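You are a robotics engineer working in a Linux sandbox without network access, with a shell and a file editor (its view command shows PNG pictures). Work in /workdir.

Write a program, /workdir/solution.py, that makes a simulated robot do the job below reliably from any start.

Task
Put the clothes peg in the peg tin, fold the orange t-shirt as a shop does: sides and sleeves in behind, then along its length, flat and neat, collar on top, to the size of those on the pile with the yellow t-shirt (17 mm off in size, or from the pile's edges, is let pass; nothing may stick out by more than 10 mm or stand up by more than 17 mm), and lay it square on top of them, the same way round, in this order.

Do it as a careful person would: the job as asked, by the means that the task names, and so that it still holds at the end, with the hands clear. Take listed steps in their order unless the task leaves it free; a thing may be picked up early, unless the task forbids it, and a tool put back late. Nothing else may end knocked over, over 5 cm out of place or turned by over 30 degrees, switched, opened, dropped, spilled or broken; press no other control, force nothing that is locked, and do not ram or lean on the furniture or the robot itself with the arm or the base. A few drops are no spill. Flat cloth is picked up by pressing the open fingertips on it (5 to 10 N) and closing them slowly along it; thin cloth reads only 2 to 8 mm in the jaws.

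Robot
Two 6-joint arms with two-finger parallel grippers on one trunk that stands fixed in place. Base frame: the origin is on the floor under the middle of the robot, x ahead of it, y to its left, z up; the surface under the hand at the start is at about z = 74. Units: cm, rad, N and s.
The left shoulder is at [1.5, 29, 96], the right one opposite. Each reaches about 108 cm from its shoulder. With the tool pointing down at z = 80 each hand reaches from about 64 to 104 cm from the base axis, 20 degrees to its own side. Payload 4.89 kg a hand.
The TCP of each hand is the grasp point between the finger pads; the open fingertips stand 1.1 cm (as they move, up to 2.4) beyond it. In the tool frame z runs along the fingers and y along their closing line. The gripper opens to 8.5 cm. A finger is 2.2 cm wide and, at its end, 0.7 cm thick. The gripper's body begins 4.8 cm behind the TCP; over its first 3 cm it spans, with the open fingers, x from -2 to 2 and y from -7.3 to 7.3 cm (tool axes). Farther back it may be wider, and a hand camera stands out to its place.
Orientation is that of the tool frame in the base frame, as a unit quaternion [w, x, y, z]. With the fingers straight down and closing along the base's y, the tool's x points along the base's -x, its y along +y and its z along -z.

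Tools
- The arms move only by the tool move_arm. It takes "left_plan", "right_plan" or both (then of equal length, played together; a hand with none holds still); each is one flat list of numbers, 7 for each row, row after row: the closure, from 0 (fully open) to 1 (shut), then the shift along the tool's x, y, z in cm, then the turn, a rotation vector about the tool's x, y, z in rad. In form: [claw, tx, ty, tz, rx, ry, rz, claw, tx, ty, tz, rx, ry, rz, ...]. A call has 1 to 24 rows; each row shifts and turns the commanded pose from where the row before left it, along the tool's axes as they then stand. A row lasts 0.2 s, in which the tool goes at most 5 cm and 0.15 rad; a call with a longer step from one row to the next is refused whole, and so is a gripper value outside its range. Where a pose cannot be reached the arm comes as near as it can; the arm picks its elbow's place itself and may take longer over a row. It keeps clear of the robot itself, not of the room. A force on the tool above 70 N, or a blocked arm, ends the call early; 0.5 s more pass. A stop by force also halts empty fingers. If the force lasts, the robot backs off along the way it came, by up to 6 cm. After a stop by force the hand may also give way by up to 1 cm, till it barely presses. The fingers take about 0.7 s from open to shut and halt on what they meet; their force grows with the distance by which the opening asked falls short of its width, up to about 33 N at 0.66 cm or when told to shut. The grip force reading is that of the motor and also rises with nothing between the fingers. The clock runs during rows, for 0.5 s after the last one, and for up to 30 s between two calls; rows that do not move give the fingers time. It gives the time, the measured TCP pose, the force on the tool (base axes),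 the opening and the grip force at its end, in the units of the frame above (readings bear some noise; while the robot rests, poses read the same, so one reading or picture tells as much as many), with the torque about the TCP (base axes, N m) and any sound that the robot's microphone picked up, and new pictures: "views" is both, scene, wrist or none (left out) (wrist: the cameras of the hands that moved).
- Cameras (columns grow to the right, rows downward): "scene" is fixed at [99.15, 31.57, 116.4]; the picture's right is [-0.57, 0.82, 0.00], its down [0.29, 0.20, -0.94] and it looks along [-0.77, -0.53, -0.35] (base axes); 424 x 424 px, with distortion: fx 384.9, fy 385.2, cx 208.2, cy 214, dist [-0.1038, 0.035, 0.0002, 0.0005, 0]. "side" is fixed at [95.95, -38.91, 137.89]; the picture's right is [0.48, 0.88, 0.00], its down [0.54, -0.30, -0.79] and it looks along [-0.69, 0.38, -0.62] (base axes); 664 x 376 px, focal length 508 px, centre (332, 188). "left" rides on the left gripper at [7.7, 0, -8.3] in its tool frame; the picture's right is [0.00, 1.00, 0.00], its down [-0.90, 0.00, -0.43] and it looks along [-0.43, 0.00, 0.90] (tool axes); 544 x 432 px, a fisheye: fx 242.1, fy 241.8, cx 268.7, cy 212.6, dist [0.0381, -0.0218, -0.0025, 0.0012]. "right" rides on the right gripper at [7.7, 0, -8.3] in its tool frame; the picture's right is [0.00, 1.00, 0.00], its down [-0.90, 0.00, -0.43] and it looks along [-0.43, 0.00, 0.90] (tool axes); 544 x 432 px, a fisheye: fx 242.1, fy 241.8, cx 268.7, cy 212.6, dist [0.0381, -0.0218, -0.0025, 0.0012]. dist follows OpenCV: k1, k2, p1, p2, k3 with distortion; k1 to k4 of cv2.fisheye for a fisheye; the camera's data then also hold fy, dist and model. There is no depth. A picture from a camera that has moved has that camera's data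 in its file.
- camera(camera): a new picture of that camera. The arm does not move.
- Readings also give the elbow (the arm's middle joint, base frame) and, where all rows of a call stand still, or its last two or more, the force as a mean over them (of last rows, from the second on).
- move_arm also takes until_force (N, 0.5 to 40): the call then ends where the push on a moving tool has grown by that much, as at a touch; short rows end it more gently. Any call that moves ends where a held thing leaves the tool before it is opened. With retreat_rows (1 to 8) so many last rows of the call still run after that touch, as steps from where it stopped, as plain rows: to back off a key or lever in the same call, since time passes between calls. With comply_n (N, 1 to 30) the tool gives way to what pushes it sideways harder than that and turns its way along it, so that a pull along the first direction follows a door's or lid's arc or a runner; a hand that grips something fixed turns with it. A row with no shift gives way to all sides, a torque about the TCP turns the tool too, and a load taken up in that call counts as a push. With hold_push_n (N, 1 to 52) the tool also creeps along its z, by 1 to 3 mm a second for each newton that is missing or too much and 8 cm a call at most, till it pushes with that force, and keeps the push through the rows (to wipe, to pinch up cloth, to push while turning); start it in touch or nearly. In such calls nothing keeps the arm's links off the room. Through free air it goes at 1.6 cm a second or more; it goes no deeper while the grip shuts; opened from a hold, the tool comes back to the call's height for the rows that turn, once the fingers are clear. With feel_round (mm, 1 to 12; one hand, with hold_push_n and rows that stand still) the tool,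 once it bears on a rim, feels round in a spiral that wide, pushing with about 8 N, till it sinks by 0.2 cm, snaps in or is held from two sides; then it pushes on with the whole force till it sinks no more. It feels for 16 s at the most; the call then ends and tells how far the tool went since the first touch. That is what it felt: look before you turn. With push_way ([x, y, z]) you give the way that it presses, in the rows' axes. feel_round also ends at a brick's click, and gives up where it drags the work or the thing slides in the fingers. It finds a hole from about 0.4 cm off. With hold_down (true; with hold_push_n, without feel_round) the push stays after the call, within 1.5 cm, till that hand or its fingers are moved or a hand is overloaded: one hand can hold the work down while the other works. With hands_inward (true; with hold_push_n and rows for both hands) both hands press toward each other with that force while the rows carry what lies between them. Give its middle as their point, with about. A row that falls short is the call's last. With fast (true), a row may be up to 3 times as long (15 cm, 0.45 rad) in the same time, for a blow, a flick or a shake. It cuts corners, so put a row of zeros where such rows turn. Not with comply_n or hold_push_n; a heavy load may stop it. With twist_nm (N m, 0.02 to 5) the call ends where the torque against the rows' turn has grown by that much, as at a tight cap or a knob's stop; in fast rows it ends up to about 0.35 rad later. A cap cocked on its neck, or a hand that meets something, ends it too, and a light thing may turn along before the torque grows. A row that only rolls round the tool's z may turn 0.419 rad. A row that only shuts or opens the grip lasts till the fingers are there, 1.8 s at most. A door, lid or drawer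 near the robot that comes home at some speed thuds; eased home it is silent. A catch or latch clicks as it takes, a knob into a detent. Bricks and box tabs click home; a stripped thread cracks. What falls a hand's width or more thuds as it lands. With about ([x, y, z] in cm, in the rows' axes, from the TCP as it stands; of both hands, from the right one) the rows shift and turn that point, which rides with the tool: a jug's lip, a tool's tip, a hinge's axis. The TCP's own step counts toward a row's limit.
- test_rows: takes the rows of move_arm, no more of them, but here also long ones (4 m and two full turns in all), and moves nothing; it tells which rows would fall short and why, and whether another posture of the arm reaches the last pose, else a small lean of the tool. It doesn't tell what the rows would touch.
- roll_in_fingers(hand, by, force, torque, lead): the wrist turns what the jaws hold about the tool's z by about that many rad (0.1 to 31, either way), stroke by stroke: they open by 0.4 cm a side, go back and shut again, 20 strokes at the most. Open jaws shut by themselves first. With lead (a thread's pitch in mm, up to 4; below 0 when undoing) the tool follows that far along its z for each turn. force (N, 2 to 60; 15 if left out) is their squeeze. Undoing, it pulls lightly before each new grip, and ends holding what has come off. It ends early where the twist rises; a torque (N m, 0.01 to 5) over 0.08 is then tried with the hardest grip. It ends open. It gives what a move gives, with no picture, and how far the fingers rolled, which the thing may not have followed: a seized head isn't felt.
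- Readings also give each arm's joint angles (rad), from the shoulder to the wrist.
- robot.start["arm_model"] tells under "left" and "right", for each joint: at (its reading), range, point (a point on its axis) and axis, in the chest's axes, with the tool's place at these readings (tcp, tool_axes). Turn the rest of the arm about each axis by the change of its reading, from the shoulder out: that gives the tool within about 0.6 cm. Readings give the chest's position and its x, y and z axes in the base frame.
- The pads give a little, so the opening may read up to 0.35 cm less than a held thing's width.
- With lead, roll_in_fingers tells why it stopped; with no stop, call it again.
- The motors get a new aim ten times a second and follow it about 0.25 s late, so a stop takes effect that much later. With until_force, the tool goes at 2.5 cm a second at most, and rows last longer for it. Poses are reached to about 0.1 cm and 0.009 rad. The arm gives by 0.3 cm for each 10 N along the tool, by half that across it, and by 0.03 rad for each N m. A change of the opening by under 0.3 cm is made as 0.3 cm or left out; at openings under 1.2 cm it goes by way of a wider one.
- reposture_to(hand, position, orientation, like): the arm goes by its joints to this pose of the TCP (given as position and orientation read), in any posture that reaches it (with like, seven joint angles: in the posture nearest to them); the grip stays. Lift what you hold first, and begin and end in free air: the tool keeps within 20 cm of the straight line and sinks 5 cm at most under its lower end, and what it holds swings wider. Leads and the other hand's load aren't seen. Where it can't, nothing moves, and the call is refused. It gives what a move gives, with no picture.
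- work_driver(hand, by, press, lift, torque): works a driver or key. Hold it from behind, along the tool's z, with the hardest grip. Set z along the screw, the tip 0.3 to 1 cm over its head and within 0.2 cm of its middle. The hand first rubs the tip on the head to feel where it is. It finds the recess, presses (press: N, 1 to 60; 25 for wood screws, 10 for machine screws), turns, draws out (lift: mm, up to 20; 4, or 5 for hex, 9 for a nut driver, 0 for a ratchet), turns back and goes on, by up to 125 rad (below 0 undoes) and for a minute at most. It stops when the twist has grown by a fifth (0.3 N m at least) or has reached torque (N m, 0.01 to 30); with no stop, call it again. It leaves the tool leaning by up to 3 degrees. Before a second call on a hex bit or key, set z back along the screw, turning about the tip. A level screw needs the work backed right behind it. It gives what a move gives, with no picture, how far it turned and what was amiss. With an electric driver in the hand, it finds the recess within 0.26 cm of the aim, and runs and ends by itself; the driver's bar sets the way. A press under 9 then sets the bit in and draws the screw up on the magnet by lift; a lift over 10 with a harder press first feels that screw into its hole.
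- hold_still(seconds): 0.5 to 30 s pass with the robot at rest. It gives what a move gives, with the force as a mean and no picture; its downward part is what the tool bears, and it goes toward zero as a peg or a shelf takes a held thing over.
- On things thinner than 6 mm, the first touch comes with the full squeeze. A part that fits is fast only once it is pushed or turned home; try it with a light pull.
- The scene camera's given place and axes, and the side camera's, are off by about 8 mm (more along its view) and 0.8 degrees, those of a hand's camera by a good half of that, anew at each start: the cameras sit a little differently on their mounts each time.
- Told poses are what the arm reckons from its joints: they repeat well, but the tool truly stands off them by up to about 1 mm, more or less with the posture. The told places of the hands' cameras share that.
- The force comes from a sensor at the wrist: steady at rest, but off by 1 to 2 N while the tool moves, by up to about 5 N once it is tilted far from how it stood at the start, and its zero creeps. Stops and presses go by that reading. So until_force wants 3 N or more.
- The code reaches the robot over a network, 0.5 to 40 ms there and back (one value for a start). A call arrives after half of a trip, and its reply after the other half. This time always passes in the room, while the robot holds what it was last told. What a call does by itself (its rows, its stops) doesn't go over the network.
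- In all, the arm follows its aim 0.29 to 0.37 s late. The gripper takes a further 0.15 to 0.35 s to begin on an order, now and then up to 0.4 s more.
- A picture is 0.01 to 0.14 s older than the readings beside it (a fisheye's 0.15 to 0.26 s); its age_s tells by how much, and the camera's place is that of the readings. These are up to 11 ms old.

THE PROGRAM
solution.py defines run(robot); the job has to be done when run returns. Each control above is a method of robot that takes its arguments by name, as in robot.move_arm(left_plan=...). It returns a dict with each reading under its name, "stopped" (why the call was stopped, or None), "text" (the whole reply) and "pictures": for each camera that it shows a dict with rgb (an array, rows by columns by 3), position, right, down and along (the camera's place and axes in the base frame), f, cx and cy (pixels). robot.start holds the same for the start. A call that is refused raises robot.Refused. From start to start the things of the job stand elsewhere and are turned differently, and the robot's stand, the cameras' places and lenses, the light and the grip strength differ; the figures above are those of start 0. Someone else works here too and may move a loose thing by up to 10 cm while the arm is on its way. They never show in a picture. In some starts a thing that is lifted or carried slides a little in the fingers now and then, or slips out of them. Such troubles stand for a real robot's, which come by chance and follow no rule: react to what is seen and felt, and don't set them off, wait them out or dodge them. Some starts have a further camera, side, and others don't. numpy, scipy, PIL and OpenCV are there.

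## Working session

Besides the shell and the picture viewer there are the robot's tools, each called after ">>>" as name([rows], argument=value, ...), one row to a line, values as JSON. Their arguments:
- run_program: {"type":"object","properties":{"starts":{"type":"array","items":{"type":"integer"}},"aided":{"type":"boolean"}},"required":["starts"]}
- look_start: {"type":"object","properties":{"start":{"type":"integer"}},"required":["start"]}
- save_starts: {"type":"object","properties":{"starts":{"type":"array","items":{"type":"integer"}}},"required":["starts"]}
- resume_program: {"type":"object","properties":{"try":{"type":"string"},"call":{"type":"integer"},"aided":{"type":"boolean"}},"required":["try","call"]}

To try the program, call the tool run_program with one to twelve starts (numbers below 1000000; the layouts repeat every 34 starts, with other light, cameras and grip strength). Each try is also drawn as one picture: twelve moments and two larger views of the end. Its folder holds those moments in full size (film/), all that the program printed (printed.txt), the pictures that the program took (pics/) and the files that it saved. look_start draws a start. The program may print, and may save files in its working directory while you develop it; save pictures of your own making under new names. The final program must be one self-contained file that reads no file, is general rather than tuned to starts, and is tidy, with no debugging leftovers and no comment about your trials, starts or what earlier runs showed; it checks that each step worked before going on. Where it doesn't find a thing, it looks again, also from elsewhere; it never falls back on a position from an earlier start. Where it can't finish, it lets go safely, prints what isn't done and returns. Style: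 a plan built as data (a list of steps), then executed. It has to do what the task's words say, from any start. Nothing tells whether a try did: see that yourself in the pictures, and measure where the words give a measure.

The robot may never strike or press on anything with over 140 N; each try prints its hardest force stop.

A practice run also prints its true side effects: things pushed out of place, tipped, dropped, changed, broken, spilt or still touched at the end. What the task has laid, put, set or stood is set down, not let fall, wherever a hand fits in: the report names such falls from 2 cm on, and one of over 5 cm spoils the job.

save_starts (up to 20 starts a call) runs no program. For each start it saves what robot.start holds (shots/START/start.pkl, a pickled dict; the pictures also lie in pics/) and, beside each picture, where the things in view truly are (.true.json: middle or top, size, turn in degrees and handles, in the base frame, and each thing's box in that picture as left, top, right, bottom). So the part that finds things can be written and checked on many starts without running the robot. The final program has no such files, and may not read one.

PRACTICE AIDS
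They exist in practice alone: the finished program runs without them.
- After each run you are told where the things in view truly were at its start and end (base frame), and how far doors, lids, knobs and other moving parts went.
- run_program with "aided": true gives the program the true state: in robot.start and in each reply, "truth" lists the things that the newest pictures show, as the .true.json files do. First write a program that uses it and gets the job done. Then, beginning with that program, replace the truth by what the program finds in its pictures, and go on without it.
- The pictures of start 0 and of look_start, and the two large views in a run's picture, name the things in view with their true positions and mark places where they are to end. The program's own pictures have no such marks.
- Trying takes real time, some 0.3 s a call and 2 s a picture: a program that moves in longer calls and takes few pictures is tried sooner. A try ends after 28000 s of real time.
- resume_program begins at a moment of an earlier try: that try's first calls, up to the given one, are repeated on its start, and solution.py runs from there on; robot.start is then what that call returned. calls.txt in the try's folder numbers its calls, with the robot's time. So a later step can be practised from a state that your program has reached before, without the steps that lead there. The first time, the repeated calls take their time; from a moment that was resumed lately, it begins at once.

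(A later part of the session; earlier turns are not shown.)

```bash
cd /workdir; sed -n 1,250p src/f_steps.py
```

```text
# ---------------------------------------------------------------- the table and the peg

def survey(bench):
    """Looks the table over with both hand cameras, sets them right against each other and finds the things."""
    def shirt_in(view):
        shape = find_shirt(bench.colours(view, Grid(bench.shirt, 60, 2), TABLE + 3), bench.shirt)
        return shape and shape.centre

    found = [centre for centre in (shirt_in(bench.view(hand)) for hand in HANDS) if centre is not None]
    bench.shirt = min(found, key=lambda centre: norm(centre - bench.shirt)) if found else bench.search(shirt_in, bench.shirt, "orange shirt")
    stations = [("left", (2, 26), 48, 0), ("left", (0, 8), 34, -100), ("left", (4, 6), 44, 60),
                ("right", (-2, 6), 46, 85), ("right", (12, -16), 48, 0), ("right", (0, -14), 32, -90)]
    pictures = [(hand, bench.look(hand, bench.shirt + offset, height, yaw).picture) for hand, offset, height, yaw in stations]
    bench.mounts = calibrated_mounts(pictures, bench.shirt)
    views = [View(picture, bench.mounts[hand]) for hand, picture in pictures]
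    bench.shirt = next(centre for centre in (*map(shirt_in, views[3:]), bench.shirt) if centre is not None)
    bench.edge = find_edge(views, bench.shirt)

    def sought(finder, z, what):
        grid = Grid(bench.edge.world((25, 15)), 42, 4)
        return (finder([bench.colours(view, grid, z) for view in views[:4]])
                or bench.search(lambda view: finder([bench.colours(view, grid, z)]), bench.edge.world((20, 22)), what))

    bench.pile = sought(find_pile, TABLE + 3.4, "pile")
    bench.tin = sought(lambda plans: next(filter(None, map(find_tin, plans)), None), TABLE + 3, "peg tin")
    bench.peg = sought(lambda plans: find_peg(plans, bench.shirt), TABLE + 1, "clothes peg")
    bench.map_table(views)


def tin_in(bench, view):
    return find_tin(bench.colours(view, Grid(bench.tin.origin, 24, 5), TABLE + 3.5))


def peg_is_in_tin(bench):
    def finder(view):
        tin = tin_in(bench, view)
        if tin is None:
            return None
        bench.tin = tin
        colours = bench.colours(view, Grid(tin.origin, 6, 6), TABLE + 1.4)
        wood = (colours.red > -0.2) & (colours.yellow > -0.05) & (norm(colours.grid.places - tin.origin) < 4.6)
        return colours.grid.area(colours.grid.opened(wood, 0.2)) > 3

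    return bench.search(finder, bench.tin.origin, "peg tin", 28)


def take_peg(bench):
    """Picks the peg up, after a last look from close above it; gives the hand that holds it."""
    arms = bench.arms

    def finder(view):
        return find_peg([bench.colours(view, Grid(bench.peg.origin, 24, 6), TABLE + 1)], bench.peg.origin)

    bench.peg = bench.search(finder, bench.peg.origin, "clothes peg", 32, "left")
    for _ in range(4):
        hand = "left" if norm(bench.peg.origin - SHOULDER["left"][:2]) < 88 else "right"
        yaw = (bench.peg.angle + 110) % 180 - 110
        arms.travel({hand: (*reachable(hand, at(bench.peg.origin, TABLE + 11), pointing_down(yaw)), 4.4),
                     OTHER[hand]: bench.parked(OTHER[hand], bench.peg.origin)}, rest=1)
        aimed, seen = bench.peg, finder(bench.view(hand))
        bench.peg = seen or bench.search(finder, aimed.origin, "clothes peg", 32)
        if seen and norm(seen.origin - aimed.origin) < 1.5:
            break
    else:
        raise Trouble("the clothes peg does not show in one place")
    bench.refuge = bench.peg.origin, 10
    axes = pointing_down(yaw + (bench.peg.angle - yaw + 90) % 180 - 90)
    arms.move({hand: [reachable(hand, at(bench.peg.origin, TABLE + 3), axes)]})
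    arms.move({hand: [(at(bench.peg.origin, TABLE + 0.35),)]}, until_force=8)
    arms.move({hand: [(None, None, 0.0)]})
    if not 0.9 < arms.width(hand) < 2.4:
        let_go(arms, {hand: (0, 0)}, 4.4)
        raise Trouble("the peg is not in the jaws")
    arms.move({hand: [(arms.tip(hand) + 9 * UP,)]})
    return hand


def put_peg_in_tin(bench):
    """Sets the peg down on the tin's floor, from corner to corner."""
    arms = bench.arms
    if peg_is_in_tin(bench):
        return
    hand = take_peg(bench)
    for _ in range(4):
        aimed = bench.tin
        seen = (tin_in(bench, bench.look(hand, aimed.origin, 27, -15 * SIDE[hand], None, park=False))
                or tin_in(bench, bench.look(hand, aimed.origin, 45, 0, None, park=False)))
        if seen is None:
            raise Trouble("the peg tin is not to be seen")
        bench.tin = seen
        if norm(seen.origin - aimed.origin) < 2.5:
            break
    axes = pointing_down((bench.tin.angle + 15 * SIDE[hand]) % 90 - 45 - 15 * SIDE[hand])
    arms.move({hand: [reachable(hand, at(bench.tin.origin, z), axes) for z in (TABLE + 8, TABLE + 5)]})
    arms.move({hand: [(at(bench.tin.origin, TABLE + 0.85),)]}, until_force=5)
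    if arms.tip(hand)[2] > TABLE + 2.2:
        raise Trouble("the peg does not get down into the tin")
    let_go(arms, {hand: (0, 0)}, 3.4)


# ---------------------------------------------------------------- spreading the shirt

def loose_end(shape):
    """A bite at the corner of the cloth that sticks out farthest, along its more open side."""
    rays = shape.outline - shape.centre
    corner = np.argmax(norm(rays) + 0.15 * rays @ heading(-60))
    tip = shape.outline[corner]
    sides = []
    for way in (1, -1):
        run = np.roll(shape.outline, -corner, 0)[::way]
        near, far = (run[np.argmax(norm(run - tip) * (np.arange(len(run)) > 0) > cm)] for cm in (4, 6.5))
        along = unit(near - tip)
        sides.append((norm(far - shape.centre), Bite(tip + 4.0 * along + 1.9 * way * across(along), -along, -40)))
    return max(sides, key=lambda side: side[0])[1]


def stretch_out(bench, shape):
    """Draws the shirt out by a loose end, takes the end that trails, and lays it down taut over the table's edge."""
    arms = bench.arms
    line = bench.room_for([(-4, 13), (10, 14), (25, 12), (45, 4)], [Task(["left"], (0, 7), ASIDE), Task(["right"], (43, 0), None)],
                          [], (-90, -80, -70), (2, 4))
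    pinch(arms, {"right": loose_end(shape)}, 4.2)
    axes = pointing_down(line.angle)
    arms.move({"right": [reachable("right", at(arms.tip("right"), TABLE + 24), arms.axes("right"))]})
    arms.travel({"right": reachable("right", at(line.origin, TABLE + 50), axes)}, rest=3)
    arms.move({"right": [reachable("right", at(line.world((ahead, 0)), TABLE + height), axes)
                         for ahead, height in ((0, 43), (21.5, 23), (43, 3.5))]})
    check_held(arms, ["right"])
    view = bench.look("left", line.world((-3, 3)), 40, line.angle, park=False)
    trail = find_shirt(bench.colours(view, Grid(line.origin, 26, 6), TABLE + 0.8), line.world((8, 0)))
    if trail is None:
        raise Trouble("the trailing end of the shirt is not to be seen")
    local = line.local(trail.outline)
    end = trail.outline[np.argmin(local[:, 0] + np.maximum(0, 4 - local[:, 1]) * 2)]
    pinch(arms, {"left": Bite(end + 2.0 * line.ahead - 2.1 * line.left, line.left, line.angle)}, 4.2)

    lay = bench.room_for([(0, 17), (16, 17), (22, 24), (28, 23), (39, 19)], [], [Hold(0, 21, 38), Hold(37, 15, 1.5)],
                         (0, 5, -5, 10), (-4, -4))
    span = Span(arms)
    span.half = min(span.half, 20.4)
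    span.move([(span.frame, TABLE + 22), (lay.moved(8), TABLE + 38), (lay, TABLE + 38)])
    span.tauten(21.8)
    span.move([(lay, TABLE + 30), (lay.moved(13), TABLE + 26), (lay.moved(28), TABLE + 11.6)])
    span.half = 15
    span.move([(lay.moved(37), TABLE + 1.5)])
    let_go(arms, dict.fromkeys(HANDS, (0, 0)), 4.2)
    bench.shirt = lay.world((24, 0))


def lay_by_hem(bench, shape, hem):
    """Lifts the shirt by both corners of its hem and lays it where the hands can fold it."""
    arms = bench.arms
    tasks = [Task(HANDS, (40, 15 * way), ASIDE) for way in (1, -1)]
    holds = [Hold(-2, 14.5, 45.5), Hold(40, 14.5, 1), Hold(41.5, 6, 1, AHEAD), Hold(0.5, 6, 2), Hold(18.5, 6.5, 1, AHEAD)]
    lay = bench.room_for([NECK_POINT, SHOULDER_POINT, (11, 22), (18, 24), (20, BODY_HALF), (SHIRT_LENGTH, BODY_HALF)], tasks,
                         holds, (0, -10, *range(10, 71, 10)), (2, 20))
    upright = np.sign(hem.left[1])
    bites = {}
    for hand in HANDS:
        way = upright * SIDE[hand]
        side = hem.local(shape.edge(hem.world((-4, 0)), way * hem.left))[1] - way * 1.4
        anchor = shape.edge(hem.world((-8, side)), hem.ahead) - 2.2 * hem.ahead
        bites[hand] = Bite(anchor, hem.ahead, bearing(upright * hem.ahead) - lay.angle - 1)
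    pinch(arms, bites, 3.2)
    span = Span(arms)
    hang = lay.moved(-2)
    span.move([(Frame(span.frame.origin - 4 * hem.ahead, span.frame.angle), TABLE + 8), (hang.moved(14), TABLE + 31),
               (hang.moved(4), TABLE + 45.5), (hang, TABLE + 45.5)])
    span.tauten(BODY_HALF + 1)
    span.half -= 0.6
    span.move([(hang, TABLE + 39), (lay.moved(34), TABLE + 6), (lay.moved(40.3), TABLE + 0.7)], rest=1)
    let_go(arms, dict.fromkeys(HANDS, 3 * lay.ahead))
    bench.shirt = lay.world((21, 0))


FIRST_SLEEVE = 1
MOST_LAYS = 4


def spread_shirt(bench):
    """Brings the shirt to lie flat and face down, with its hem away from the robot."""
    laid = False
    for _ in range(MOST_LAYS):
        shape = bench.see_shirt()
        axis, hem = find_flat_shirt(shape), find_hem(shape)
        if laid and axis is not None and not shape.face_up:
            bench.axis = axis
            return
        laid = hem is not None
        if laid:
            lay_by_hem(bench, shape, hem)
        else:
            stretch_out(bench, shape)
    raise Trouble("the shirt does not get flat")


# ---------------------------------------------------------------- folding

def fold_over(bench, anchor, outward, crease, draw, height):
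    """Pinches an edge and lays it over a crease so far beside the shirt's middle line, drawn toward the collar by so much."""
    arms, axis = bench.arms, bench.axis
    hand = bench.nearer_hand(anchor)
    arms.travel({OTHER[hand]: bench.parked(OTHER[hand], axis.world((20, 0)))})
    pinch(arms, {hand: Bite(anchor, outward, axis.angle)}, 2.8)
    along, aside = axis.local(anchor)
    target = axis.world((along - draw, 2 * crease - aside))
    middle, spoke = (anchor + target) / 2, (anchor - target) / 2
    yaw = yaw_of(arms.axes(hand))
    mirror = yaw + (2 * (axis.angle - yaw) + 90) % 180 - 90
    arms.move({hand: [reachable(hand, at(middle + spoke * np.cos(angle), TABLE + np.interp(angle, (0, np.pi), (0.6, height))
                                         + 0.9 * norm(spoke) * np.sin(angle)), pointing_down(yaw if angle < 1.5 else mirror))
                      for angle in np.radians([30, 60, 90, 120, 150, 180])]}, step=3, rest=1)
    check_held(arms, [hand])
    return hand


def fold_side(bench, way):
    """Folds a side in by its corner of the hem."""
    axis, shape = bench.axis, bench.see_shirt()
    outward = way * axis.left
    anchor = shape.edge(axis.world((SHIRT_LENGTH - 3, 0)), outward) - 2.0 * outward
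    anchor = shape.edge(anchor - 8 * axis.ahead, axis.ahead) - 2.4 * axis.ahead
    hand = fold_over(bench, anchor, outward, way * (bench.pile.width / 2 - HEM_IN), -0.3, 1.1)
    let_go(bench.arms, {hand: -1.5 * outward}, rise=0.3)


HEM_IN, SLEEVE_BITE, SLEEVE_DRAW, SLEEVE_IN, STRIP_IN = 1.7, 3.3, 2.5, 1.8, 0.4


def fold_sleeve(bench, way):
    """Folds a sleeve in by its outer edge, near the armpit's end of it, and draws it on till the shoulder is narrow enough."""
    arms, axis, shape = bench.arms, bench.axis, bench.see_shirt()
    local = axis.local(shape.outline) * (1, way)
    local = local[local[:, 0] < 25]
    station = np.clip(local[local[:, 1] > local[:, 1].max() - 4.5, 0].max() - SLEEVE_BITE, 11, 16.5)
    ends = [shape.edge(axis.world((station + shift, 0)), way * axis.left) for shift in (-1.2, 0, 1.2)]
    outward = unit(way * axis.left + np.clip(way * (ends[0] - ends[2]) @ axis.left / 2.4, -0.2, 0.4) * axis.ahead)
    half = bench.pile.width / 2
    hand = fold_over(bench, ends[1] - 2.0 * outward, outward, way * (half - SLEEVE_IN), SLEEVE_DRAW, 1.2 if way == FIRST_SLEEVE else 1.9)
    middle = axis.world((8, 4 * way))
    shoulder = find_shirt(bench.colours(bench.view(hand), Grid(middle, 16, 6), TABLE + 1.6), middle)
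    excess = shoulder and (way * axis.local(shoulder.outline)[:, 1])[axis.local(shoulder.outline)[:, 0] < 11].max() - (half - STRIP_IN)
    log("excess", excess)
    if excess and excess > 0.2:
        arms.move({hand: [(arms.tip(hand) - at(min(excess, 0.9) * (1.5 * way * axis.left + 0.6 * axis.ahead), 0),)]}, step=2)
    let_go(arms, {hand: -1.5 * way * axis.left}, rise=0.3)
```

```bash
cd /workdir; sed -n 251,500p src/f_steps.py; cat dev/x0.py dev/tail.py dev/mk.sh
```

```text
def folded_in(bench, way, stations, spare):
    """Whether a side of the shirt is no wider than the pile, with so much to spare, at stations along it."""
    reach = half_widths(bench.see_shirt(TABLE + 0.8), bench.axis, stations, [way])
    return bench.pile.width / 2 - 4.5 < reach.min() and reach.max() < bench.pile.width / 2 + spare


HEM_BITE, HEM_SHORT, PACKET_BITE = 2.0, -1.1, 3.5


def twin_bites(anchors, axis):
    """Bites for both hands at the far end of something that lies along an axis, with their cameras outward."""
    return {hand: Bite(anchors[hand], axis.ahead, axis.angle - 90 * SIDE[hand]) for hand in HANDS}


def fold_length(bench):
    """Takes the hem in both hands and lays it over to the collar."""
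    arms = bench.arms
    shape = bench.see_shirt(TABLE + 0.9)
    axis = straightened(shape, bench.axis, (7, 10, 13, 16, 30, 34, 38))
    axis = axis.moved(axis.local(shape.outline)[:, 0].min() - NECK_POINT[0])
    aside = max(half_widths(shape, axis, [SHIRT_LENGTH - 2.5]).mean() - 2.2, 4.6)
    anchors = {hand: shape.edge(axis.world((30, SIDE[hand] * aside)), axis.ahead) - HEM_BITE * axis.ahead for hand in HANDS}
    pinch(arms, twin_bites(anchors, axis), HEM_BITE + 1.2, 0.3)
    span = Span(arms)
    span.half = norm(anchors["left"] - anchors["right"]) / 2 + 0.2
    start, end = axis.local(span.frame.origin)[0], HEM_SHORT + HEM_BITE
    middle, radius = (start + end) / 2, (start - end) / 2
    span.move([(axis.moved(middle + radius * np.cos(angle)), TABLE + 1.5 + 0.6 * radius * np.sin(angle))
               for angle in np.radians([30, 60, 90, 120, 150])] + [(axis.moved(end), TABLE + 1.8)], step=3.5, rest=1)
    let_go(arms, dict.fromkeys(HANDS, -2.5 * axis.ahead))
    bench.axis, bench.shirt = axis, axis.world((10, 0))


def bounds(shape, frame):
    """The least and the greatest coordinates of a silhouette in a frame."""
    local = frame.local(shape.outline)
    return np.array([local.min(0), local.max(0)])


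def has_pile_size(bench):
    shape = bench.see_shirt(TABLE + 1.1)
    size = np.ptp(bounds(shape, straightened(shape, bench.axis, (6, 9, 12, 15, 18))), axis=0)
    return (np.abs(size - (bench.pile.length, bench.pile.width)) < 2.2).all()


# ---------------------------------------------------------------- the pile

def slide_pile(bench, shift, lean):
    """Pushes the pile through its middle, low down, with fingertips that point at it by a lean."""
    arms, pile, way = bench.arms, bench.pile, unit(shift)
    hand = bench.nearer_hand(pile.frame.origin)
    rim = 1 / np.max(np.abs(pile.frame.local(pile.frame.origin + way)) / (pile.length / 2, pile.width / 2))
    contact = pile.frame.origin - (rim + 2) * way
    axes = leaned(pointing_down((bearing(way) + 90) % 180 - 90), lean, way)

    def pose(gone, height):
        return reachable(hand, at(contact + gone * way, TABLE + height), axes)

    arms.travel({hand: (*pose(-3, 14), 0.0), OTHER[hand]: bench.parked(OTHER[hand], pile.frame.origin)})
    arms.move({hand: [pose(-3, 7)]})
    arms.move({hand: [pose(-3, 0.5), pose(0, 0.5), pose(norm(shift), 0.5)]}, until_force=12)
    arms.move({hand: [reachable(hand, arms.tip(hand) + at(-2.5 * way, height), axes) for height in (0, 12)]})
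    bench.pile = pile._replace(frame=Frame(pile.frame.origin + shift, pile.frame.angle))


def shortfall(pile):
    """The shift that brings the pile's far corners within the reach of both hands."""
    spokes = [SHOULDER[hand][:2] - pile.frame.world((11.5, 6.5 * SIDE[hand])) for hand in HANDS]
    spoke = max(spokes, key=norm)
    return unit(spoke) * max(0, norm(spoke) - 106.8)


def draw_pile_near(bench):
    bench.see_pile()
    shift = shortfall(bench.pile)
    if shift.any():
        bench.pile_home = bench.pile_home or bench.pile.frame
        slide_pile(bench, shift + 3 * unit(shift), 0)
        bench.see_pile()


def pile_in_reach(bench):
    return not shortfall(bench.pile).any()


def pile_is_home(bench):
    if bench.pile_home is None:
        return True
    bench.shirt = bench.pile.frame.origin
    bench.pile = bench.pile._replace(frame=Frame(bench.see_shirt(bench.pile.top + 1.6).centre, bench.pile.frame.angle))
    return norm(bench.pile.frame.origin - bench.pile_home.origin) < 2.5


def put_pile_back(bench):
    if bench.pile_home is not None:
        slide_pile(bench, bench.pile_home.origin - bench.pile.frame.origin, 25)


def lay_on_pile(bench):
    """Lifts the packet by its fold and lays it on the pile toward the robot, which turns it face up."""
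    arms = bench.arms
    shape = bench.see_shirt(TABLE + 1.1)
    axis = straightened(shape, bench.axis, (6, 9, 12, 15, 18))
    if abs(bench.axis.local(axis.world((12, 0)))[1]) < 1.5:
        axis = bench.axis
    fold = np.mean([axis.local(shape.edge(axis.world((10, aside)), axis.ahead))[0] for aside in (-5, 0, 5)])
    length = fold - bounds(shape, axis)[0, 0] + 1.3
    grip = axis.moved(fold - PACKET_BITE)
    pinch(arms, twin_bites({hand: grip.world((0, 6.5 * SIDE[hand])) for hand in HANDS}, axis), PACKET_BITE + 1.5, 0.4)
    span = Span(arms)
    span.half = 6.65
    span.move([(grip.moved(-1.5), TABLE + 7), (grip.moved(-10.5), TABLE + 18), (grip.moved(-13.5), TABLE + 22),
               (grip.moved(-11.5), TABLE + 27)], step=3.5)
    for _ in range(3):
        pile, top = bench.pile.frame, bench.pile.top
        span.move([(pile.moved(length / 2), top + length - 1.5)], step=4, rest=1)
        seen = bench.pile_in(bench.view("left"))
        if seen is None or norm(seen.frame.origin - pile.origin) < 2:
            break
        bench.pile = seen
    span.move([(pile.moved(length / 2 - 2.5), top + length - 6), (pile.moved(7.0 - length / 2), top + 3.8),
               (pile.moved(3.8 - length / 2), top + 1.1)], step=3, rest=1)
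    let_go(arms, dict.fromkeys(HANDS, -3.5 * pile.ahead), rise=0.3)
    bench.shirt = pile.origin


def lies_square(bench):
    shape = bench.see_shirt(bench.pile.top + 1.6)
    off = bounds(shape, bench.pile.frame) - np.outer((-0.5, 0.5), (bench.pile.length, bench.pile.width))
    return shape.face_up and np.abs(off).max() < 2.0


def relief(bench):
    """Places on the packet, short of its rim and its neck, and their heights."""
    centre = bench.pile.frame.origin
    views = [bench.look(bench.nearer_hand(centre), centre + (0, aside), 31) for aside in (-6, 6)]
    grid = Grid(centre, 17, 8)
    shape = find_shirt(bench.colours(views[0], grid, bench.pile.top + 2), centre)
    if shape is None:
        raise Trouble("the shirt is not on the pile")
    neck = bench.pile.frame.world((bench.pile.length / 2, 0))
    inside = (shape.depths > 1.6) & (norm(grid.places - neck) > 5.5)
    heights = height_map(views, grid, bench.pile.top + np.arange(0, 6.5, 0.1)) * (shape.depths > 0.6)
    return grid.places[inside], ndimage.grey_opening(heights, 2 * grid.per_cm)[inside]


def pat_flat(bench):
    """Presses the highest parts of the packet down with the fingertips."""
    arms, hand = bench.arms, bench.nearer_hand(bench.pile.frame.origin)
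    axes = pointing_down(bench.pile.frame.angle)
    for enough in (0.5, 0.8):
        places, heights = relief(bench)
        lofts = heights - np.median(heights)
        if np.percentile(lofts, 99) < enough:
            return
        for _ in range(4):
            if lofts.max() < 0.5:
                break
            spot = places[lofts > lofts.max() - 0.15]
            spot = spot[np.argmin(norm(spot - np.median(spot, 0)))]
            above = reachable(hand, at(spot, heights.max() + 1.5), axes)
            arms.travel({hand: (above[0] + 2 * UP, above[1], 1.4)})
            arms.move({hand: [above]})
            arms.move({hand: [(at(spot, bench.pile.top + 0.8),)]}, step=0.5, until_force=6)
            arms.move({hand: [(above[0] + 2 * UP,)]}, step=2)
            lofts[norm(places - spot) < 4] = 0


# ---------------------------------------------------------------- the plan

def set_down(bench):
    """Lays whatever the hands hold down on the table, and opens them."""
    arms, (place, height) = bench.arms, bench.refuge
    carrier = next(filter(arms.holds, HANDS[::-1]), None)
    for hand in HANDS:
        if hand != carrier:
            let_go(arms, {hand: (0, 0)}, 4.2)
            arms.travel({hand: bench.parked(hand, place)})
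    if carrier:
        axes = pointing_down(yaw_of(arms.axes(carrier)))
        arms.move({carrier: [reachable(carrier, at(xy, TABLE + z), axes)
                             for xy, z in ((arms.tip(carrier), height), (place, height), (place, 6))]})
        arms.move({carrier: [(at(place, TABLE + 0.4),)]}, until_force=4)
        let_go(arms, {carrier: (0, 0)}, 4.2)


# A step's action is followed by its check, if it has one. Where either fails, the plan goes on from the step named as fallback.
Step = namedtuple("Step", "aim action check fallback")
SPREAD = "spread the shirt face down"
PLAN = [
    Step("find the things on the table", survey, None, None),
    Step("put the peg in the tin", put_peg_in_tin, peg_is_in_tin, None),
    Step(SPREAD, spread_shirt, None, None),
    *(Step(f"fold the {name} side in", partial(fold_side, way=way),
           partial(folded_in, way=way, stations=(38, 40), spare=1.2), SPREAD) for name, way in reversed(SIDE.items())),
    *(Step(f"fold the {name} sleeve in", partial(fold_sleeve, way=way),
           partial(folded_in, way=way, stations=range(5, 40, 2), spare=2.0), SPREAD) for name, way in SIDE.items()),
    Step("fold the shirt along its length", fold_length, has_pile_size, SPREAD),
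    Step("bring the pile within reach", draw_pile_near, pile_in_reach, None),
    Step("lay the shirt square on the pile", lay_on_pile, lies_square, SPREAD),
    Step("pat the shirt flat", pat_flat, lies_square, SPREAD),
    Step("leave the pile where it stood", put_pile_back, pile_is_home, None),
]
MOST_SETBACKS = 8


def succeeds(bench, aim, action, check=None):
    """Does an action and checks it; one that only missed its hold is repeated at once."""
    for _ in range(2):
        try:
            action(bench)
            if check and not check(bench):
                raise Trouble("the result is not as it should be")
            return True
        except Trouble as trouble:
            print(f"Could not {aim}: {trouble}.")
            if not isinstance(trouble, Missed):
                break
    return False


def run(robot):
    bench = Bench(robot)
    aims = [step.aim for step in PLAN]
    index = setbacks = 0
    while index < len(PLAN) and setbacks < MOST_SETBACKS:
        aim, action, check, fallback = PLAN[index]
        if succeeds(bench, aim, action, check):
            index += 1
        else:
            setbacks += 1
            index = aims.index(fallback or aim)
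            succeeds(bench, "set down what the hands hold", set_down)
    print("Done." if index == len(PLAN) else "Not done: " + "; ".join(aims[index:]) + ".")
@guarded
def run(robot):
    global set_down,FIRST_SLEEVE
    set_down=lambda b:0
    k=variant('b46_')%2;print('variant',k);log('variant',k)
    if k: FIRST_SLEEVE=-1;PLAN0[5],PLAN0[6]=PLAN0[6],PLAN0[5]
    play(robot,most=1)

# ================= dev harness
import os, pickle, time, sys, traceback
LOG=open('log.txt','a',buffering=1)
def log(*a): print(*a,file=LOG)
def variant(tag):
    os.makedirs('/tmp/var',exist_ok=True)
    for i in range(99):
        try: os.mkdir(f'/tmp/var/{tag}{i}'); return i
        except FileExistsError: pass
def r1(x,n=1): return np.round(np.asarray(x,float),n).tolist()
def fmt(x):
    if isinstance(x,Frame): return f'F({r1(x.origin)},{x.angle:.1f})'
    if isinstance(x,Pile): return f'P({fmt(x.frame)},{r1(x[1:])})'
    if isinstance(x,Shape): return f'S({r1(x.centre)},{x.area:.0f}{",UP" if x.face_up else ""})'
    if isinstance(x,Bite): return f'B({r1(x.anchor)},out{bearing(x.outward):.0f})'
    if isinstance(x,np.ndarray) and x.shape==(3,3): return f'yaw{yaw_of(x):.0f},lean{np.degrees(np.arccos(min(1,-x[2,2]))):.0f}'
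    if isinstance(x,np.ndarray): return str(r1(x,2)) if x.size<13 else ''
    if isinstance(x,dict): return '{'+' '.join(f'{k[0]}:{fmt(v)}' for k,v in x.items())+'}'
    if isinstance(x,(tuple,list)): return '('+' '.join(map(fmt,x))+')' if len(x)<5 else ''
    if isinstance(x,(float,np.floating)): return f'{x:.2f}'
    if isinstance(x,(str,int,bool,np.bool_,type(None))): return str(x)
    return ''
class Spy:
    def __init__(s,r): s.r=r; s.start=r.start; s.Refused=r.Refused; s.n=0; s.last=r.start; s.truth={}; s.note(r.start); s.k=0; s.stack=[]; s.bench=None
    def note(s,r):
        for t in r.get('truth') or []:
            if 'centre' in t: s.truth[t['name']]=t
        if 'left_position' in r: s.last=r
    def __getattr__(s,name):
        def f(**kw):
            r=getattr(s.r,name)(**kw); s.note(r)
            if name!='test_rows': s.n+=1
            for l in r['text'].split('\n'):
                if l and not l.startswith(('clock','left_','right_','chest','left joints','right joints','pictures','stops so far')) and name!='camera': log('TXT',s.n,l[:200])
            if name=='camera':
                p=dict(r['pictures'][kw['camera']]); s.k+=1; tag='-'.join(x[:11] for x in s.stack[:2]); f=f"p{s.k:02d}_{tag}_{kw['camera'][0]}"
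                p['truth']=dict(s.truth); p['reading']={k:v for k,v in s.last.items() if k not in('pictures','text','truth','arm_model')}
                b=s.bench;p['mount']=b.mounts.get(kw['camera']);p['edge']=(b.edge.origin,b.edge.angle);p['shirt']=b.shirt;p['pile']=b.pile and pack(b.pile);p['axis']=b.axis and (b.axis.origin,b.axis.angle)
                p['rgb']=cv2.imencode('.png',p['rgb'])[1];pickle.dump(p,open(f+'.pkl','wb'));log('  '*len(s.stack),'pic',f)
            return r
        return f
    def show(s):
        r=s.last;t=s.truth.get('orange t-shirt')
        return ' '.join(f"{h[0]}:z{r[h+'_position'][2]-2.4:.1f} w{r[h+'_gripper_width']}" for h in HANDS)+(f" T{t['own_corners']} n{t['neck']} top{t['top_z']} o{t['lies_open']}".replace(', ',',') if t else '')
SPY=None
def traced(f,quiet=False):
    def g(*a,**k):
        if not quiet: log('  '*len(SPY.stack)+f'[{SPY.n}] {SPY.last["clock"]}s',f.__name__,*[x for x in map(fmt,a) if x]);SPY.stack.append(f.__name__)
        try: r=f(*a,**k)
        except Trouble as e: log('  '*len(SPY.stack),'TROUBLE in',f.__name__,e);raise
        finally:
            if not quiet: SPY.stack.pop()
        if quiet: log('  '*len(SPY.stack),f.__name__,'->',fmt(r))
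        elif f.__name__ in('pinch','let_go'): log('  '*len(SPY.stack),'   ',SPY.show())
        elif f.__name__=='tauten': log('  '*len(SPY.stack),'    half',round(a[0].half,2))
        return r
    g.__name__=f.__name__;g.__doc__=f.__doc__;return g
def trace(robot):
    global SPY
    SPY=Spy(robot);G=globals()
    if G.get('_traced'): return SPY
    G['_traced']=1
    for n in LOUD:
        if n in G: G[n]=traced(G[n])
    for n in QUIET:
        if n in G: G[n]=traced(G[n],True)
    Span.tauten=traced(Span.tauten);Bench.room_for=traced(Bench.room_for,True);Bench.see_shirt=traced(Bench.see_shirt,True)
    init=Bench.__init__
    def init2(s,r): init(s,r);SPY.bench=s
    Bench.__init__=init2
    return SPY
LOUD='survey put_peg_in_tin take_peg spread_shirt stretch_out lay_by_hem swap_hem fold_side fold_sleeve fold_over fold_length lay_on_pile pat_flat pinch let_go set_down relief slide_pile draw_pile_near put_pile_back'.split()
QUIET='calibrated_mounts find_edge find_tin find_peg find_pile find_flat_shirt peg_is_in_tin loose_end straightened easiest_axes half_widths folded_in has_pile_size lies_square pile_is_home shortfall'.split()
def pack(v):
    if isinstance(v,Frame): return ('F',v.origin,v.angle)
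    if isinstance(v,Pile): return ('P',pack(v.frame),*v[1:])
    if isinstance(v,Grid): return ('G',v.origin+70)
    return ('V',v)
def unpack(v):
    return Frame(*v[1:]) if v[0]=='F' else Pile(unpack(v[1]),*v[2:]) if v[0]=='P' else Grid(v[1],70,2) if v[0]=='G' else v[1]
def snapshot(b,i):
    pickle.dump({k:pack(v) for k,v in vars(b).items() if k not in('arms','last_look')},open(f'state{SPY.n:03d}_{i}.st','wb'))
def restore(b,f):
    for k,v in pickle.load(open(f,'rb')).items(): setattr(b,k,unpack(v))
RUN=run;PLAN0=list(PLAN)
def again(f):
    if f is None: return None
    return partial(globals()[f.func.__name__],**f.keywords) if isinstance(f,partial) else globals()[f.__name__]
def play(robot,state=None,stop=None,end=True,most=None):
    """the real executor, traced; state = 'run/stateNNN_i' resumes at step i"""
    global MOST_SETBACKS
    spy=trace(robot);first=int(state.split('_')[-1]) if state else 0;skip=set(range(first));log(time.time())
    if most: MOST_SETBACKS=most
    def wrapped(i,st):
        def act(b):
            if i==0 and state: restore(b,f'/workdir/runs/{state}.st')
            if i in skip: return
            log(f'== {i} {st.aim}');snapshot(b,i);again(st.action)(b)
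        def chk(b):
            if i in skip: skip.discard(i);return True
            return again(st.check)(b) if st.check else True
        return st._replace(action=act,check=chk)
    PLAN[:]=[wrapped(i,st) for i,st in enumerate(PLAN0)][:stop]
    RUN(spy);b=spy.bench;snapshot(b,99)
    if end and stop is None and b.pile and norm(b.shirt-b.pile.frame.origin)<8: endlook(b)
    return b
def measure(b,view):
    F=b.pile.frame;s=find_shirt(b.colours(view,Grid(F.origin,22,8),79.4),F.origin);loc=F.local(s.outline)
    H=half_widths(s,F,[-8,-4,0,4,7]);back=[F.local(s.edge(F.world((0,a)),-F.ahead))[0] for a in(6,0,-6)];front=[loc[w*loc[:,1]>0,0].max() for w in(1,-1)]
    m=f"x {loc[:,0].min():.1f}..{loc[:,0].max():.1f} y {loc[:,1].min():.1f}..{loc[:,1].max():.1f} size {np.ptp(loc[:,0]):.1f}x{np.ptp(loc[:,1]):.1f}"
    print(m);log('MEASURE',m,'| L',r1(H[:,0]),'R',r1(H[:,1]),'back',r1(back),'front',r1(front))
def sidelook(b,c,h,ang,d=26,z=81.5):
    ax=leaned(pointing_down(ang),45,heading(ang));tip=at(c-d*heading(ang),z)-ax@CAMERA
    b.arms.travel({h:(*(tip+12*UP,ax),8.5),OTHER[h]:b.parked(OTHER[h],c)});b.arms.move({h:[(tip,)]},rest=1);b.view(h);b.arms.move({h:[(tip+12*UP,)]})
def endlook(b,side=False):
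    SPY.stack=['end'];c=b.pile.frame;h=b.nearer_hand(c.origin);measure(b,b.last_look[1] if b.last_look[0] is b.arms.reading else b.look(h,c.origin,40,0));q=np.percentile(relief(b)[1],[50,95,99.5]);print('relief',r1(q));log('RELIEF',r1(q))
    if side: sidelook(b,c.origin,'right',90+c.angle)
def resumed(robot,state):
    b=Bench(trace(robot));restore(b,f'/workdir/runs/{state}.st');log(time.time());return b
def guarded(f):
    def run(robot):
        try: f(robot)
        except Exception as e: log(traceback.format_exc());print('FAILED',repr(e))
        log(time.time())
    return run
def stereo(b,c):
    h=b.nearer_hand(c);SPY.stack=['stereo']
    for o in (-6,6): b.look(h,c+(0,o),27+4*(norm(c-b.pile.frame.origin)<5),0)
    SPY.stack=[]
def cam(b,names=('scene',)):
    for n in names:
        try: b.arms.robot.camera(camera=n)
        except b.arms.robot.Refused: pass
cd /workdir; cat src/*.py dev/tail.py "$@" > solution.py; python3 -m py_compile solution.py
```

```bash
cd /workdir; for s in 355 365; do echo "#### $s"; sed -n '/== 7/,$p' runs/046_start$s/log.txt | cut -c1-260; done; cat dev/big.py dev/big2.py; ls runs/046_start355
```

```text
#### 355
== 7 fold the shirt along its length
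[132] 243.2s fold_length
   see_shirt -> S([75.5, -20.4],637)
   straightened -> F([56.6, -31.2],29.8)
   half_widths -> [[6.9, 6.9]]
  [132] 243.2s pinch {l:B([90.1, -6.6],out30) r:B([94.5, -14.9],out30)} 3.20 0.30
     easiest_axes -> {l:yaw-60,lean20 r:yaw136,lean16}
       l:z74.6 w0.19 r:z74.7 w0.34 T[[93.7,-10.0,76.2],[93.1,-10.5,75.2],[65.8,-20.8,75.3],[72.4,-30.8,76.7]] n[57.5,-29.7,74.2] top78.0 o0.43
  [138] 258.6s let_go {l:[-2.17, -1.24] r:[-2.17, -1.24]}
       l:z82.8 w2.58 r:z83.0 w2.55 T[[57.9,-29.3,74.4],[58.1,-31.0,74.5],[65.3,-20.9,75.2],[71.8,-30.7,76.8]] n[57.4,-29.8,74.2] top78.8 o0.23
 pic p24__r
 see_shirt -> S([66.1, -25.1],344)
 straightened -> F([57.6, -29.7],28.9)
 has_pile_size -> True
== 8 bring the pile within reach
[143] 268.0s draw_pile_near
   pic p25_draw_pile_n_l
   find_pile -> P(F([89.9, 26.1],10.9),[21.6, 17.3, 78.1])
   shortfall -> [-7.42, -4.92]
  [145] 270.6s slide_pile [-9.92, -6.57] 0
   pic p26_draw_pile_n_l
   find_pile -> P(F([79.9, 18.7],13.2),[21.6, 17.3, 78.1])
 shortfall -> [-0.0, -0.0]
== 9 lay the shirt square on the pile
[151] 286.6s lay_on_pile
   pic p27_lay_on_pile_r
   see_shirt -> S([66.0, -25.1],344)
   straightened -> F([57.6, -29.8],29.2)
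  [153] 288.7s pinch {l:B([68.7, -16.8],out30) r:B([75.2, -28.1],out30)} 5.00 0.40
     easiest_axes -> {l:yaw-60,lean0 r:yaw120,lean0}
       l:z74.9 w0.68 r:z74.9 w0.65 T[[57.6,-29.2,74.4],[57.8,-31.0,74.4],[65.0,-20.9,75.1],[71.8,-31.1,76.0]] n[57.2,-29.9,74.2] top78.6 o0.22
   pic p28_lay_on_pile_l
   find_pile -> P(F([80.2, 19.0],14.9),[21.6, 17.3, 78.1])
  [161] 309.7s let_go {l:[-3.41, -0.8] r:[-3.41, -0.8]}
       l:z86.2 w2.58 r:z86.3 w2.58 T[[85.9,26.2,80.1],[86.8,19.3,80.0],[78.9,23.6,80.4],[81.2,12.2,78.9]] n[88.2,21.9,78.4] top82.3 o0.25
 pic p29__l
 see_shirt -> S([78.9, 19.5],355,UP)
 lies_square -> False
[166] 319.4s <lambda>
   half_widths -> [[9.0, 7.8], [9.9, 7.5], [10.3, 7.6], [10.8, 8.1], [9.5, 7.7]]
MEASURE x -11.1..10.7 y -8.2..10.8 size 21.8x19.0 | L [9.0, 9.9, 10.3, 10.8, 9.5] R [7.8, 7.5, 7.6, 8.1, 7.7] back [-11.1, -11.1, -10.9] front [10.7, 10.5]
  [166] 319.4s relief
     pic p30_end-relief_l
     pic p31_end-relief_l
RELIEF [80.9, 81.8, 81.8]
1798439707.3423033
#### 365
== 7 fold the shirt along its length
[124] 234.3s fold_length
   see_shirt -> S([77.6, -0.4],688)
   straightened -> F([56.7, 0.0],-1.1)
   half_widths -> [[7.5, 6.6]]
  [124] 234.3s pinch {l:B([96.9, 4.1],out-1) r:B([98.0, -5.6],out-1)} 3.20 0.30
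     easiest_axes -> {l:yaw-75,lean40 r:yaw65,lean36}
       l:z74.5 w0.21 r:z74.5 w0.38 T[[96.4,-3.1,75.8],[97.9,-0.4,74.9],[68.0,4.6,75.6],[66.9,-4.8,75.6]] n[57.0,-0.7,74.2] top77.9 o0.46
  [130] 249.4s let_go {l:[-2.5, 0.05] r:[-2.5, 0.05]}
       l:z82.8 w2.59 r:z82.9 w2.59 T[[60.0,-0.5,74.5],[58.1,-1.5,74.4],[67.6,4.8,75.1],[66.6,-4.9,75.3]] n[57.0,-0.6,74.2] top78.3 o0.25
 pic p24__r
 see_shirt -> S([67.5, 0.2],375)
 straightened -> F([57.7, 0.1],0.9)
 has_pile_size -> True
== 8 bring the pile within reach
[135] 257.5s draw_pile_near
   pic p25_draw_pile_n_l
   find_pile -> P(F([92.4, 35.1],-21.9),[22.9, 17.6, 76.6])
   shortfall -> [-7.36, -5.19]
  [137] 260.1s slide_pile [-9.82, -6.92] 0
   pic p26_draw_pile_n_l
   find_pile -> P(F([84.3, 28.7],-33.2),[22.9, 17.6, 76.6])
 shortfall -> [-0.0, -0.0]
== 9 lay the shirt square on the pile
[143] 275.7s lay_on_pile
   pic p27_lay_on_pile_r
   see_shirt -> S([67.6, -0.1],379)
   straightened -> F([57.7, -0.1],1.2)
  [145] 278.4s pinch {l:B([74.4, 6.2],out-1) r:B([74.2, -6.8],out-1)} 5.00 0.40
     easiest_axes -> {l:yaw-91,lean0 r:yaw89,lean0}
TXT 148 stopped in row 8 (right hand): the force on the tool changed by as much as was asked; the commanded pose now lies on the row's line, as far along as the tool got
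       l:z74.9 w0.77 r:z75.1 w0.84 T[[59.7,-0.5,74.5],[58.1,-2.0,74.4],[67.3,4.7,75.1],[66.6,-4.9,75.3]] n[56.9,-0.9,74.2] top77.6 o0.23
   pic p28_lay_on_pile_l
   find_pile -> P(F([83.8, 28.3],-32.1),[22.9, 17.6, 76.6])
  [154] 301.8s let_go {l:[-2.93, 1.92] r:[-2.93, 1.92]}
TXT 156 stopped in row 4 (right hand): the held thing left the tool; the commanded pose is now the measured one
     TROUBLE in let_go a move ended early: stopped in row 4 (right hand): the held thing left the tool; the commanded pose is now the measured one
   TROUBLE in lay_on_pile a move ended early: stopped in row 4 (right hand): the held thing left the tool; the commanded pose is now the measured one
[156] 310.5s <lambda>
1798439718.7698936
# big.py COLS RUN:idx,idx ... : axis-aligned plan views with a 2 cm scale and guide lines
exec(open('/workdir/dev/mounts.py').read())
def big(f,k=7):
    p=P(f);v=View(p,p['mount']);T=p['truth'];o=T.get('orange t-shirt');on=p.get("pile") and norm(p["shirt"]-p["pile"][1][1])<8
    G=Grid((0,0),25,k);xy=G.places.copy()
    if on: F=Frame(*p["pile"][1][1:]);z=79.4;G.places=F.world(xy*0.7)
    else: F=Frame(*(p['axis'] or next(a for a in (L(g)['axis'] for g in pics(f.split('/')[-2])) if a))).moved(20);z=74.9;G.places=F.world(xy)
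    im=v.plan(G,z)[0].copy()
    if on: draw(im,G,np.array([(1,1),(1,-1),(-1,-1),(-1,1)])*(11.45,9.45)/0.7,(0,0,255))
    else:
        for y in(-9,0,9): draw(im,G,[(-24,y),(24,y)],(0,0,255),False)
        draw(im,G,[(-20,-12),(-20,12)],(0,0,255),False)
    w=int(5*k);return label(up(im[:,w:-w]),f.split('/')[-2].split('start')[1]+' '+f.split('/')[-1][1:-4][:24])
if __name__=='__main__':
    out=[]
    for a in sys.argv[2:]:
        run,ix=a.split(':');fs=pics(run)
        out+=[big(fs[int(i)-1] if int(i)>0 else fs[int(i)]) for i in ix.split(',')]
    mont(out,int(sys.argv[1]))
# big2.py RUN... : flat, sides, left sleeve, strip, packet, laid, final + height map
exec(open('/workdir/dev/big.py').read().split("if __name__")[0])
def hm(a,b):
    ps=[P(a),P(b)];vs=[View(p,p['mount']) for p in ps];F=Frame(*ps[0]['pile'][1][1:]);G=Grid((0,0),17.5,10);G.places=F.world(G.places)
    H=height_map(vs,G,np.arange(77.5,84,.1));m=G.depth(ndimage.binary_fill_holes(Colours(vs[0],Frame(*ps[0]['edge']),G,80).cloth()))>.8
    im=cv2.applyColorMap(np.uint8(np.clip((H-78.2)/4.5,0,1)*255*m),cv2.COLORMAP_TURBO)[::-1,::-1,:][:,35:-35].copy();return label(im,str(np.percentile(H[m],[50,90,97]).round(1)))
out=[]
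for run in sys.argv[1:]:
    fs=pics(run);chk=[f for f in fs if f[:-6].endswith('_')];sp=[f for f in fs if f.endswith('shir_r.pkl')]
    row=[big(f) for f in ([sp[-1]]+chk[2:7]+chk[7:][-1:])];r=[f for f in fs if 'relief' in f]
    if r: row=row[:5]+row[-1:]+[hm(*r[-2:])]
    out+=row[:7]+[row[0]*0]*(7-len(row))
mont(out,7)
calls.txt
film
film.png
log.txt
p01_survey_l.pkl
p02_survey_r.pkl
p03_survey_l.pkl
p04_survey_l.pkl
p05_survey_l.pkl
p06_survey_r.pkl
p07_survey_r.pkl
p08_survey_r.pkl
p09_put_peg_in__l.pkl
p10_put_peg_in_-take_peg_l.pkl
p11_put_peg_in_-take_peg_l.pkl
p12_put_peg_in__l.pkl
p13__l.pkl
p14_spread_shir_r.pkl
p15_spread_shir-stretch_out_l.pkl
p16_spread_shir_r.pkl
p17_spread_shir_r.pkl
p18__r.pkl
p19__r.pkl
p20_fold_sleeve_r.pkl
p21__r.pkl
p22_fold_sleeve_r.pkl
p23__r.pkl
p24__r.pkl
p25_draw_pile_n_l.pkl
p26_draw_pile_n_l.pkl
p27_lay_on_pile_r.pkl
p28_lay_on_pile_l.pkl
p29__l.pkl
p30_end-relief_l.pkl
p31_end-relief_l.pkl
pics
printed.txt
solution.py
state000_0.st
state014_1.st
state032_2.st
state078_3.st
state098_4.st
state108_5.st
state120_6.st
state132_7.st
state143_8.st
state151_9.st
state166_99.st
```

```bash
cd /workdir; python3 dev/big2.py 046_start369 046_start342 046_start346 046_start368; cp dev/m.jpg dev/m1.jpg; python3 dev/big2.py 046_start345 046_start347 046_start352 046_start355; cp dev/m.jpg dev/m2.jpg; cat dev/mounts.py | head -40
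```

```text
import sys,time;sys.path.insert(0,'/workdir/dev')
from geo import *
for f in sorted(glob.glob('/workdir/src/*.py')): exec(compile(open(f).read(),f,'exec'))
np.set_printoptions(precision=2,suppress=True,linewidth=200)
def mont(out,c,f='/workdir/dev/m.jpg'):
    out=list(out)
    while len(out)%c: out.append(out[0]*0)
    cv2.imwrite(f,np.vstack([np.hstack(out[i:i+c]) for i in range(0,len(out),c)]),[1,88])
def up(im): return np.ascontiguousarray(im[::-1,::-1,::-1])
def draw(im,G,pts,col=(0,0,255),closed=True):
    cv2.polylines(im,[np.int32((np.asarray(pts)-G.origin)*G.per_cm*8)[:,::-1].copy()],closed,col,1,cv2.LINE_AA,3)
def label(im,t):
    for i,l in enumerate(t.split('\n')):
        cv2.putText(im,l,(3,13+14*i),0,.42,(0,0,0),3);cv2.putText(im,l,(3,13+14*i),0,.42,(255,255,255),1)
    return im
def L(f): return pickle.load(open(f,'rb'))
def P(f):
    p=L(f);p['rgb']=cv2.imdecode(p['rgb'],-1);return p
def pics(run,pat='p*'): return sorted(glob.glob(f'/workdir/runs/{run}/{pat}.pkl'))
def raw(fs,c=3,k=.6): mont([label(cv2.resize(P(f)['rgb'][:,:,::-1],None,fx=k,fy=k,interpolation=cv2.INTER_AREA),f.split('/')[-2][-6:]+' '+f.split('/')[-1][:-4]) for f in fs],c)
def last_mounts(run):
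    M={}
    for f in pics(run): M[f[-5]]=L(f)['mount']
    return M
```

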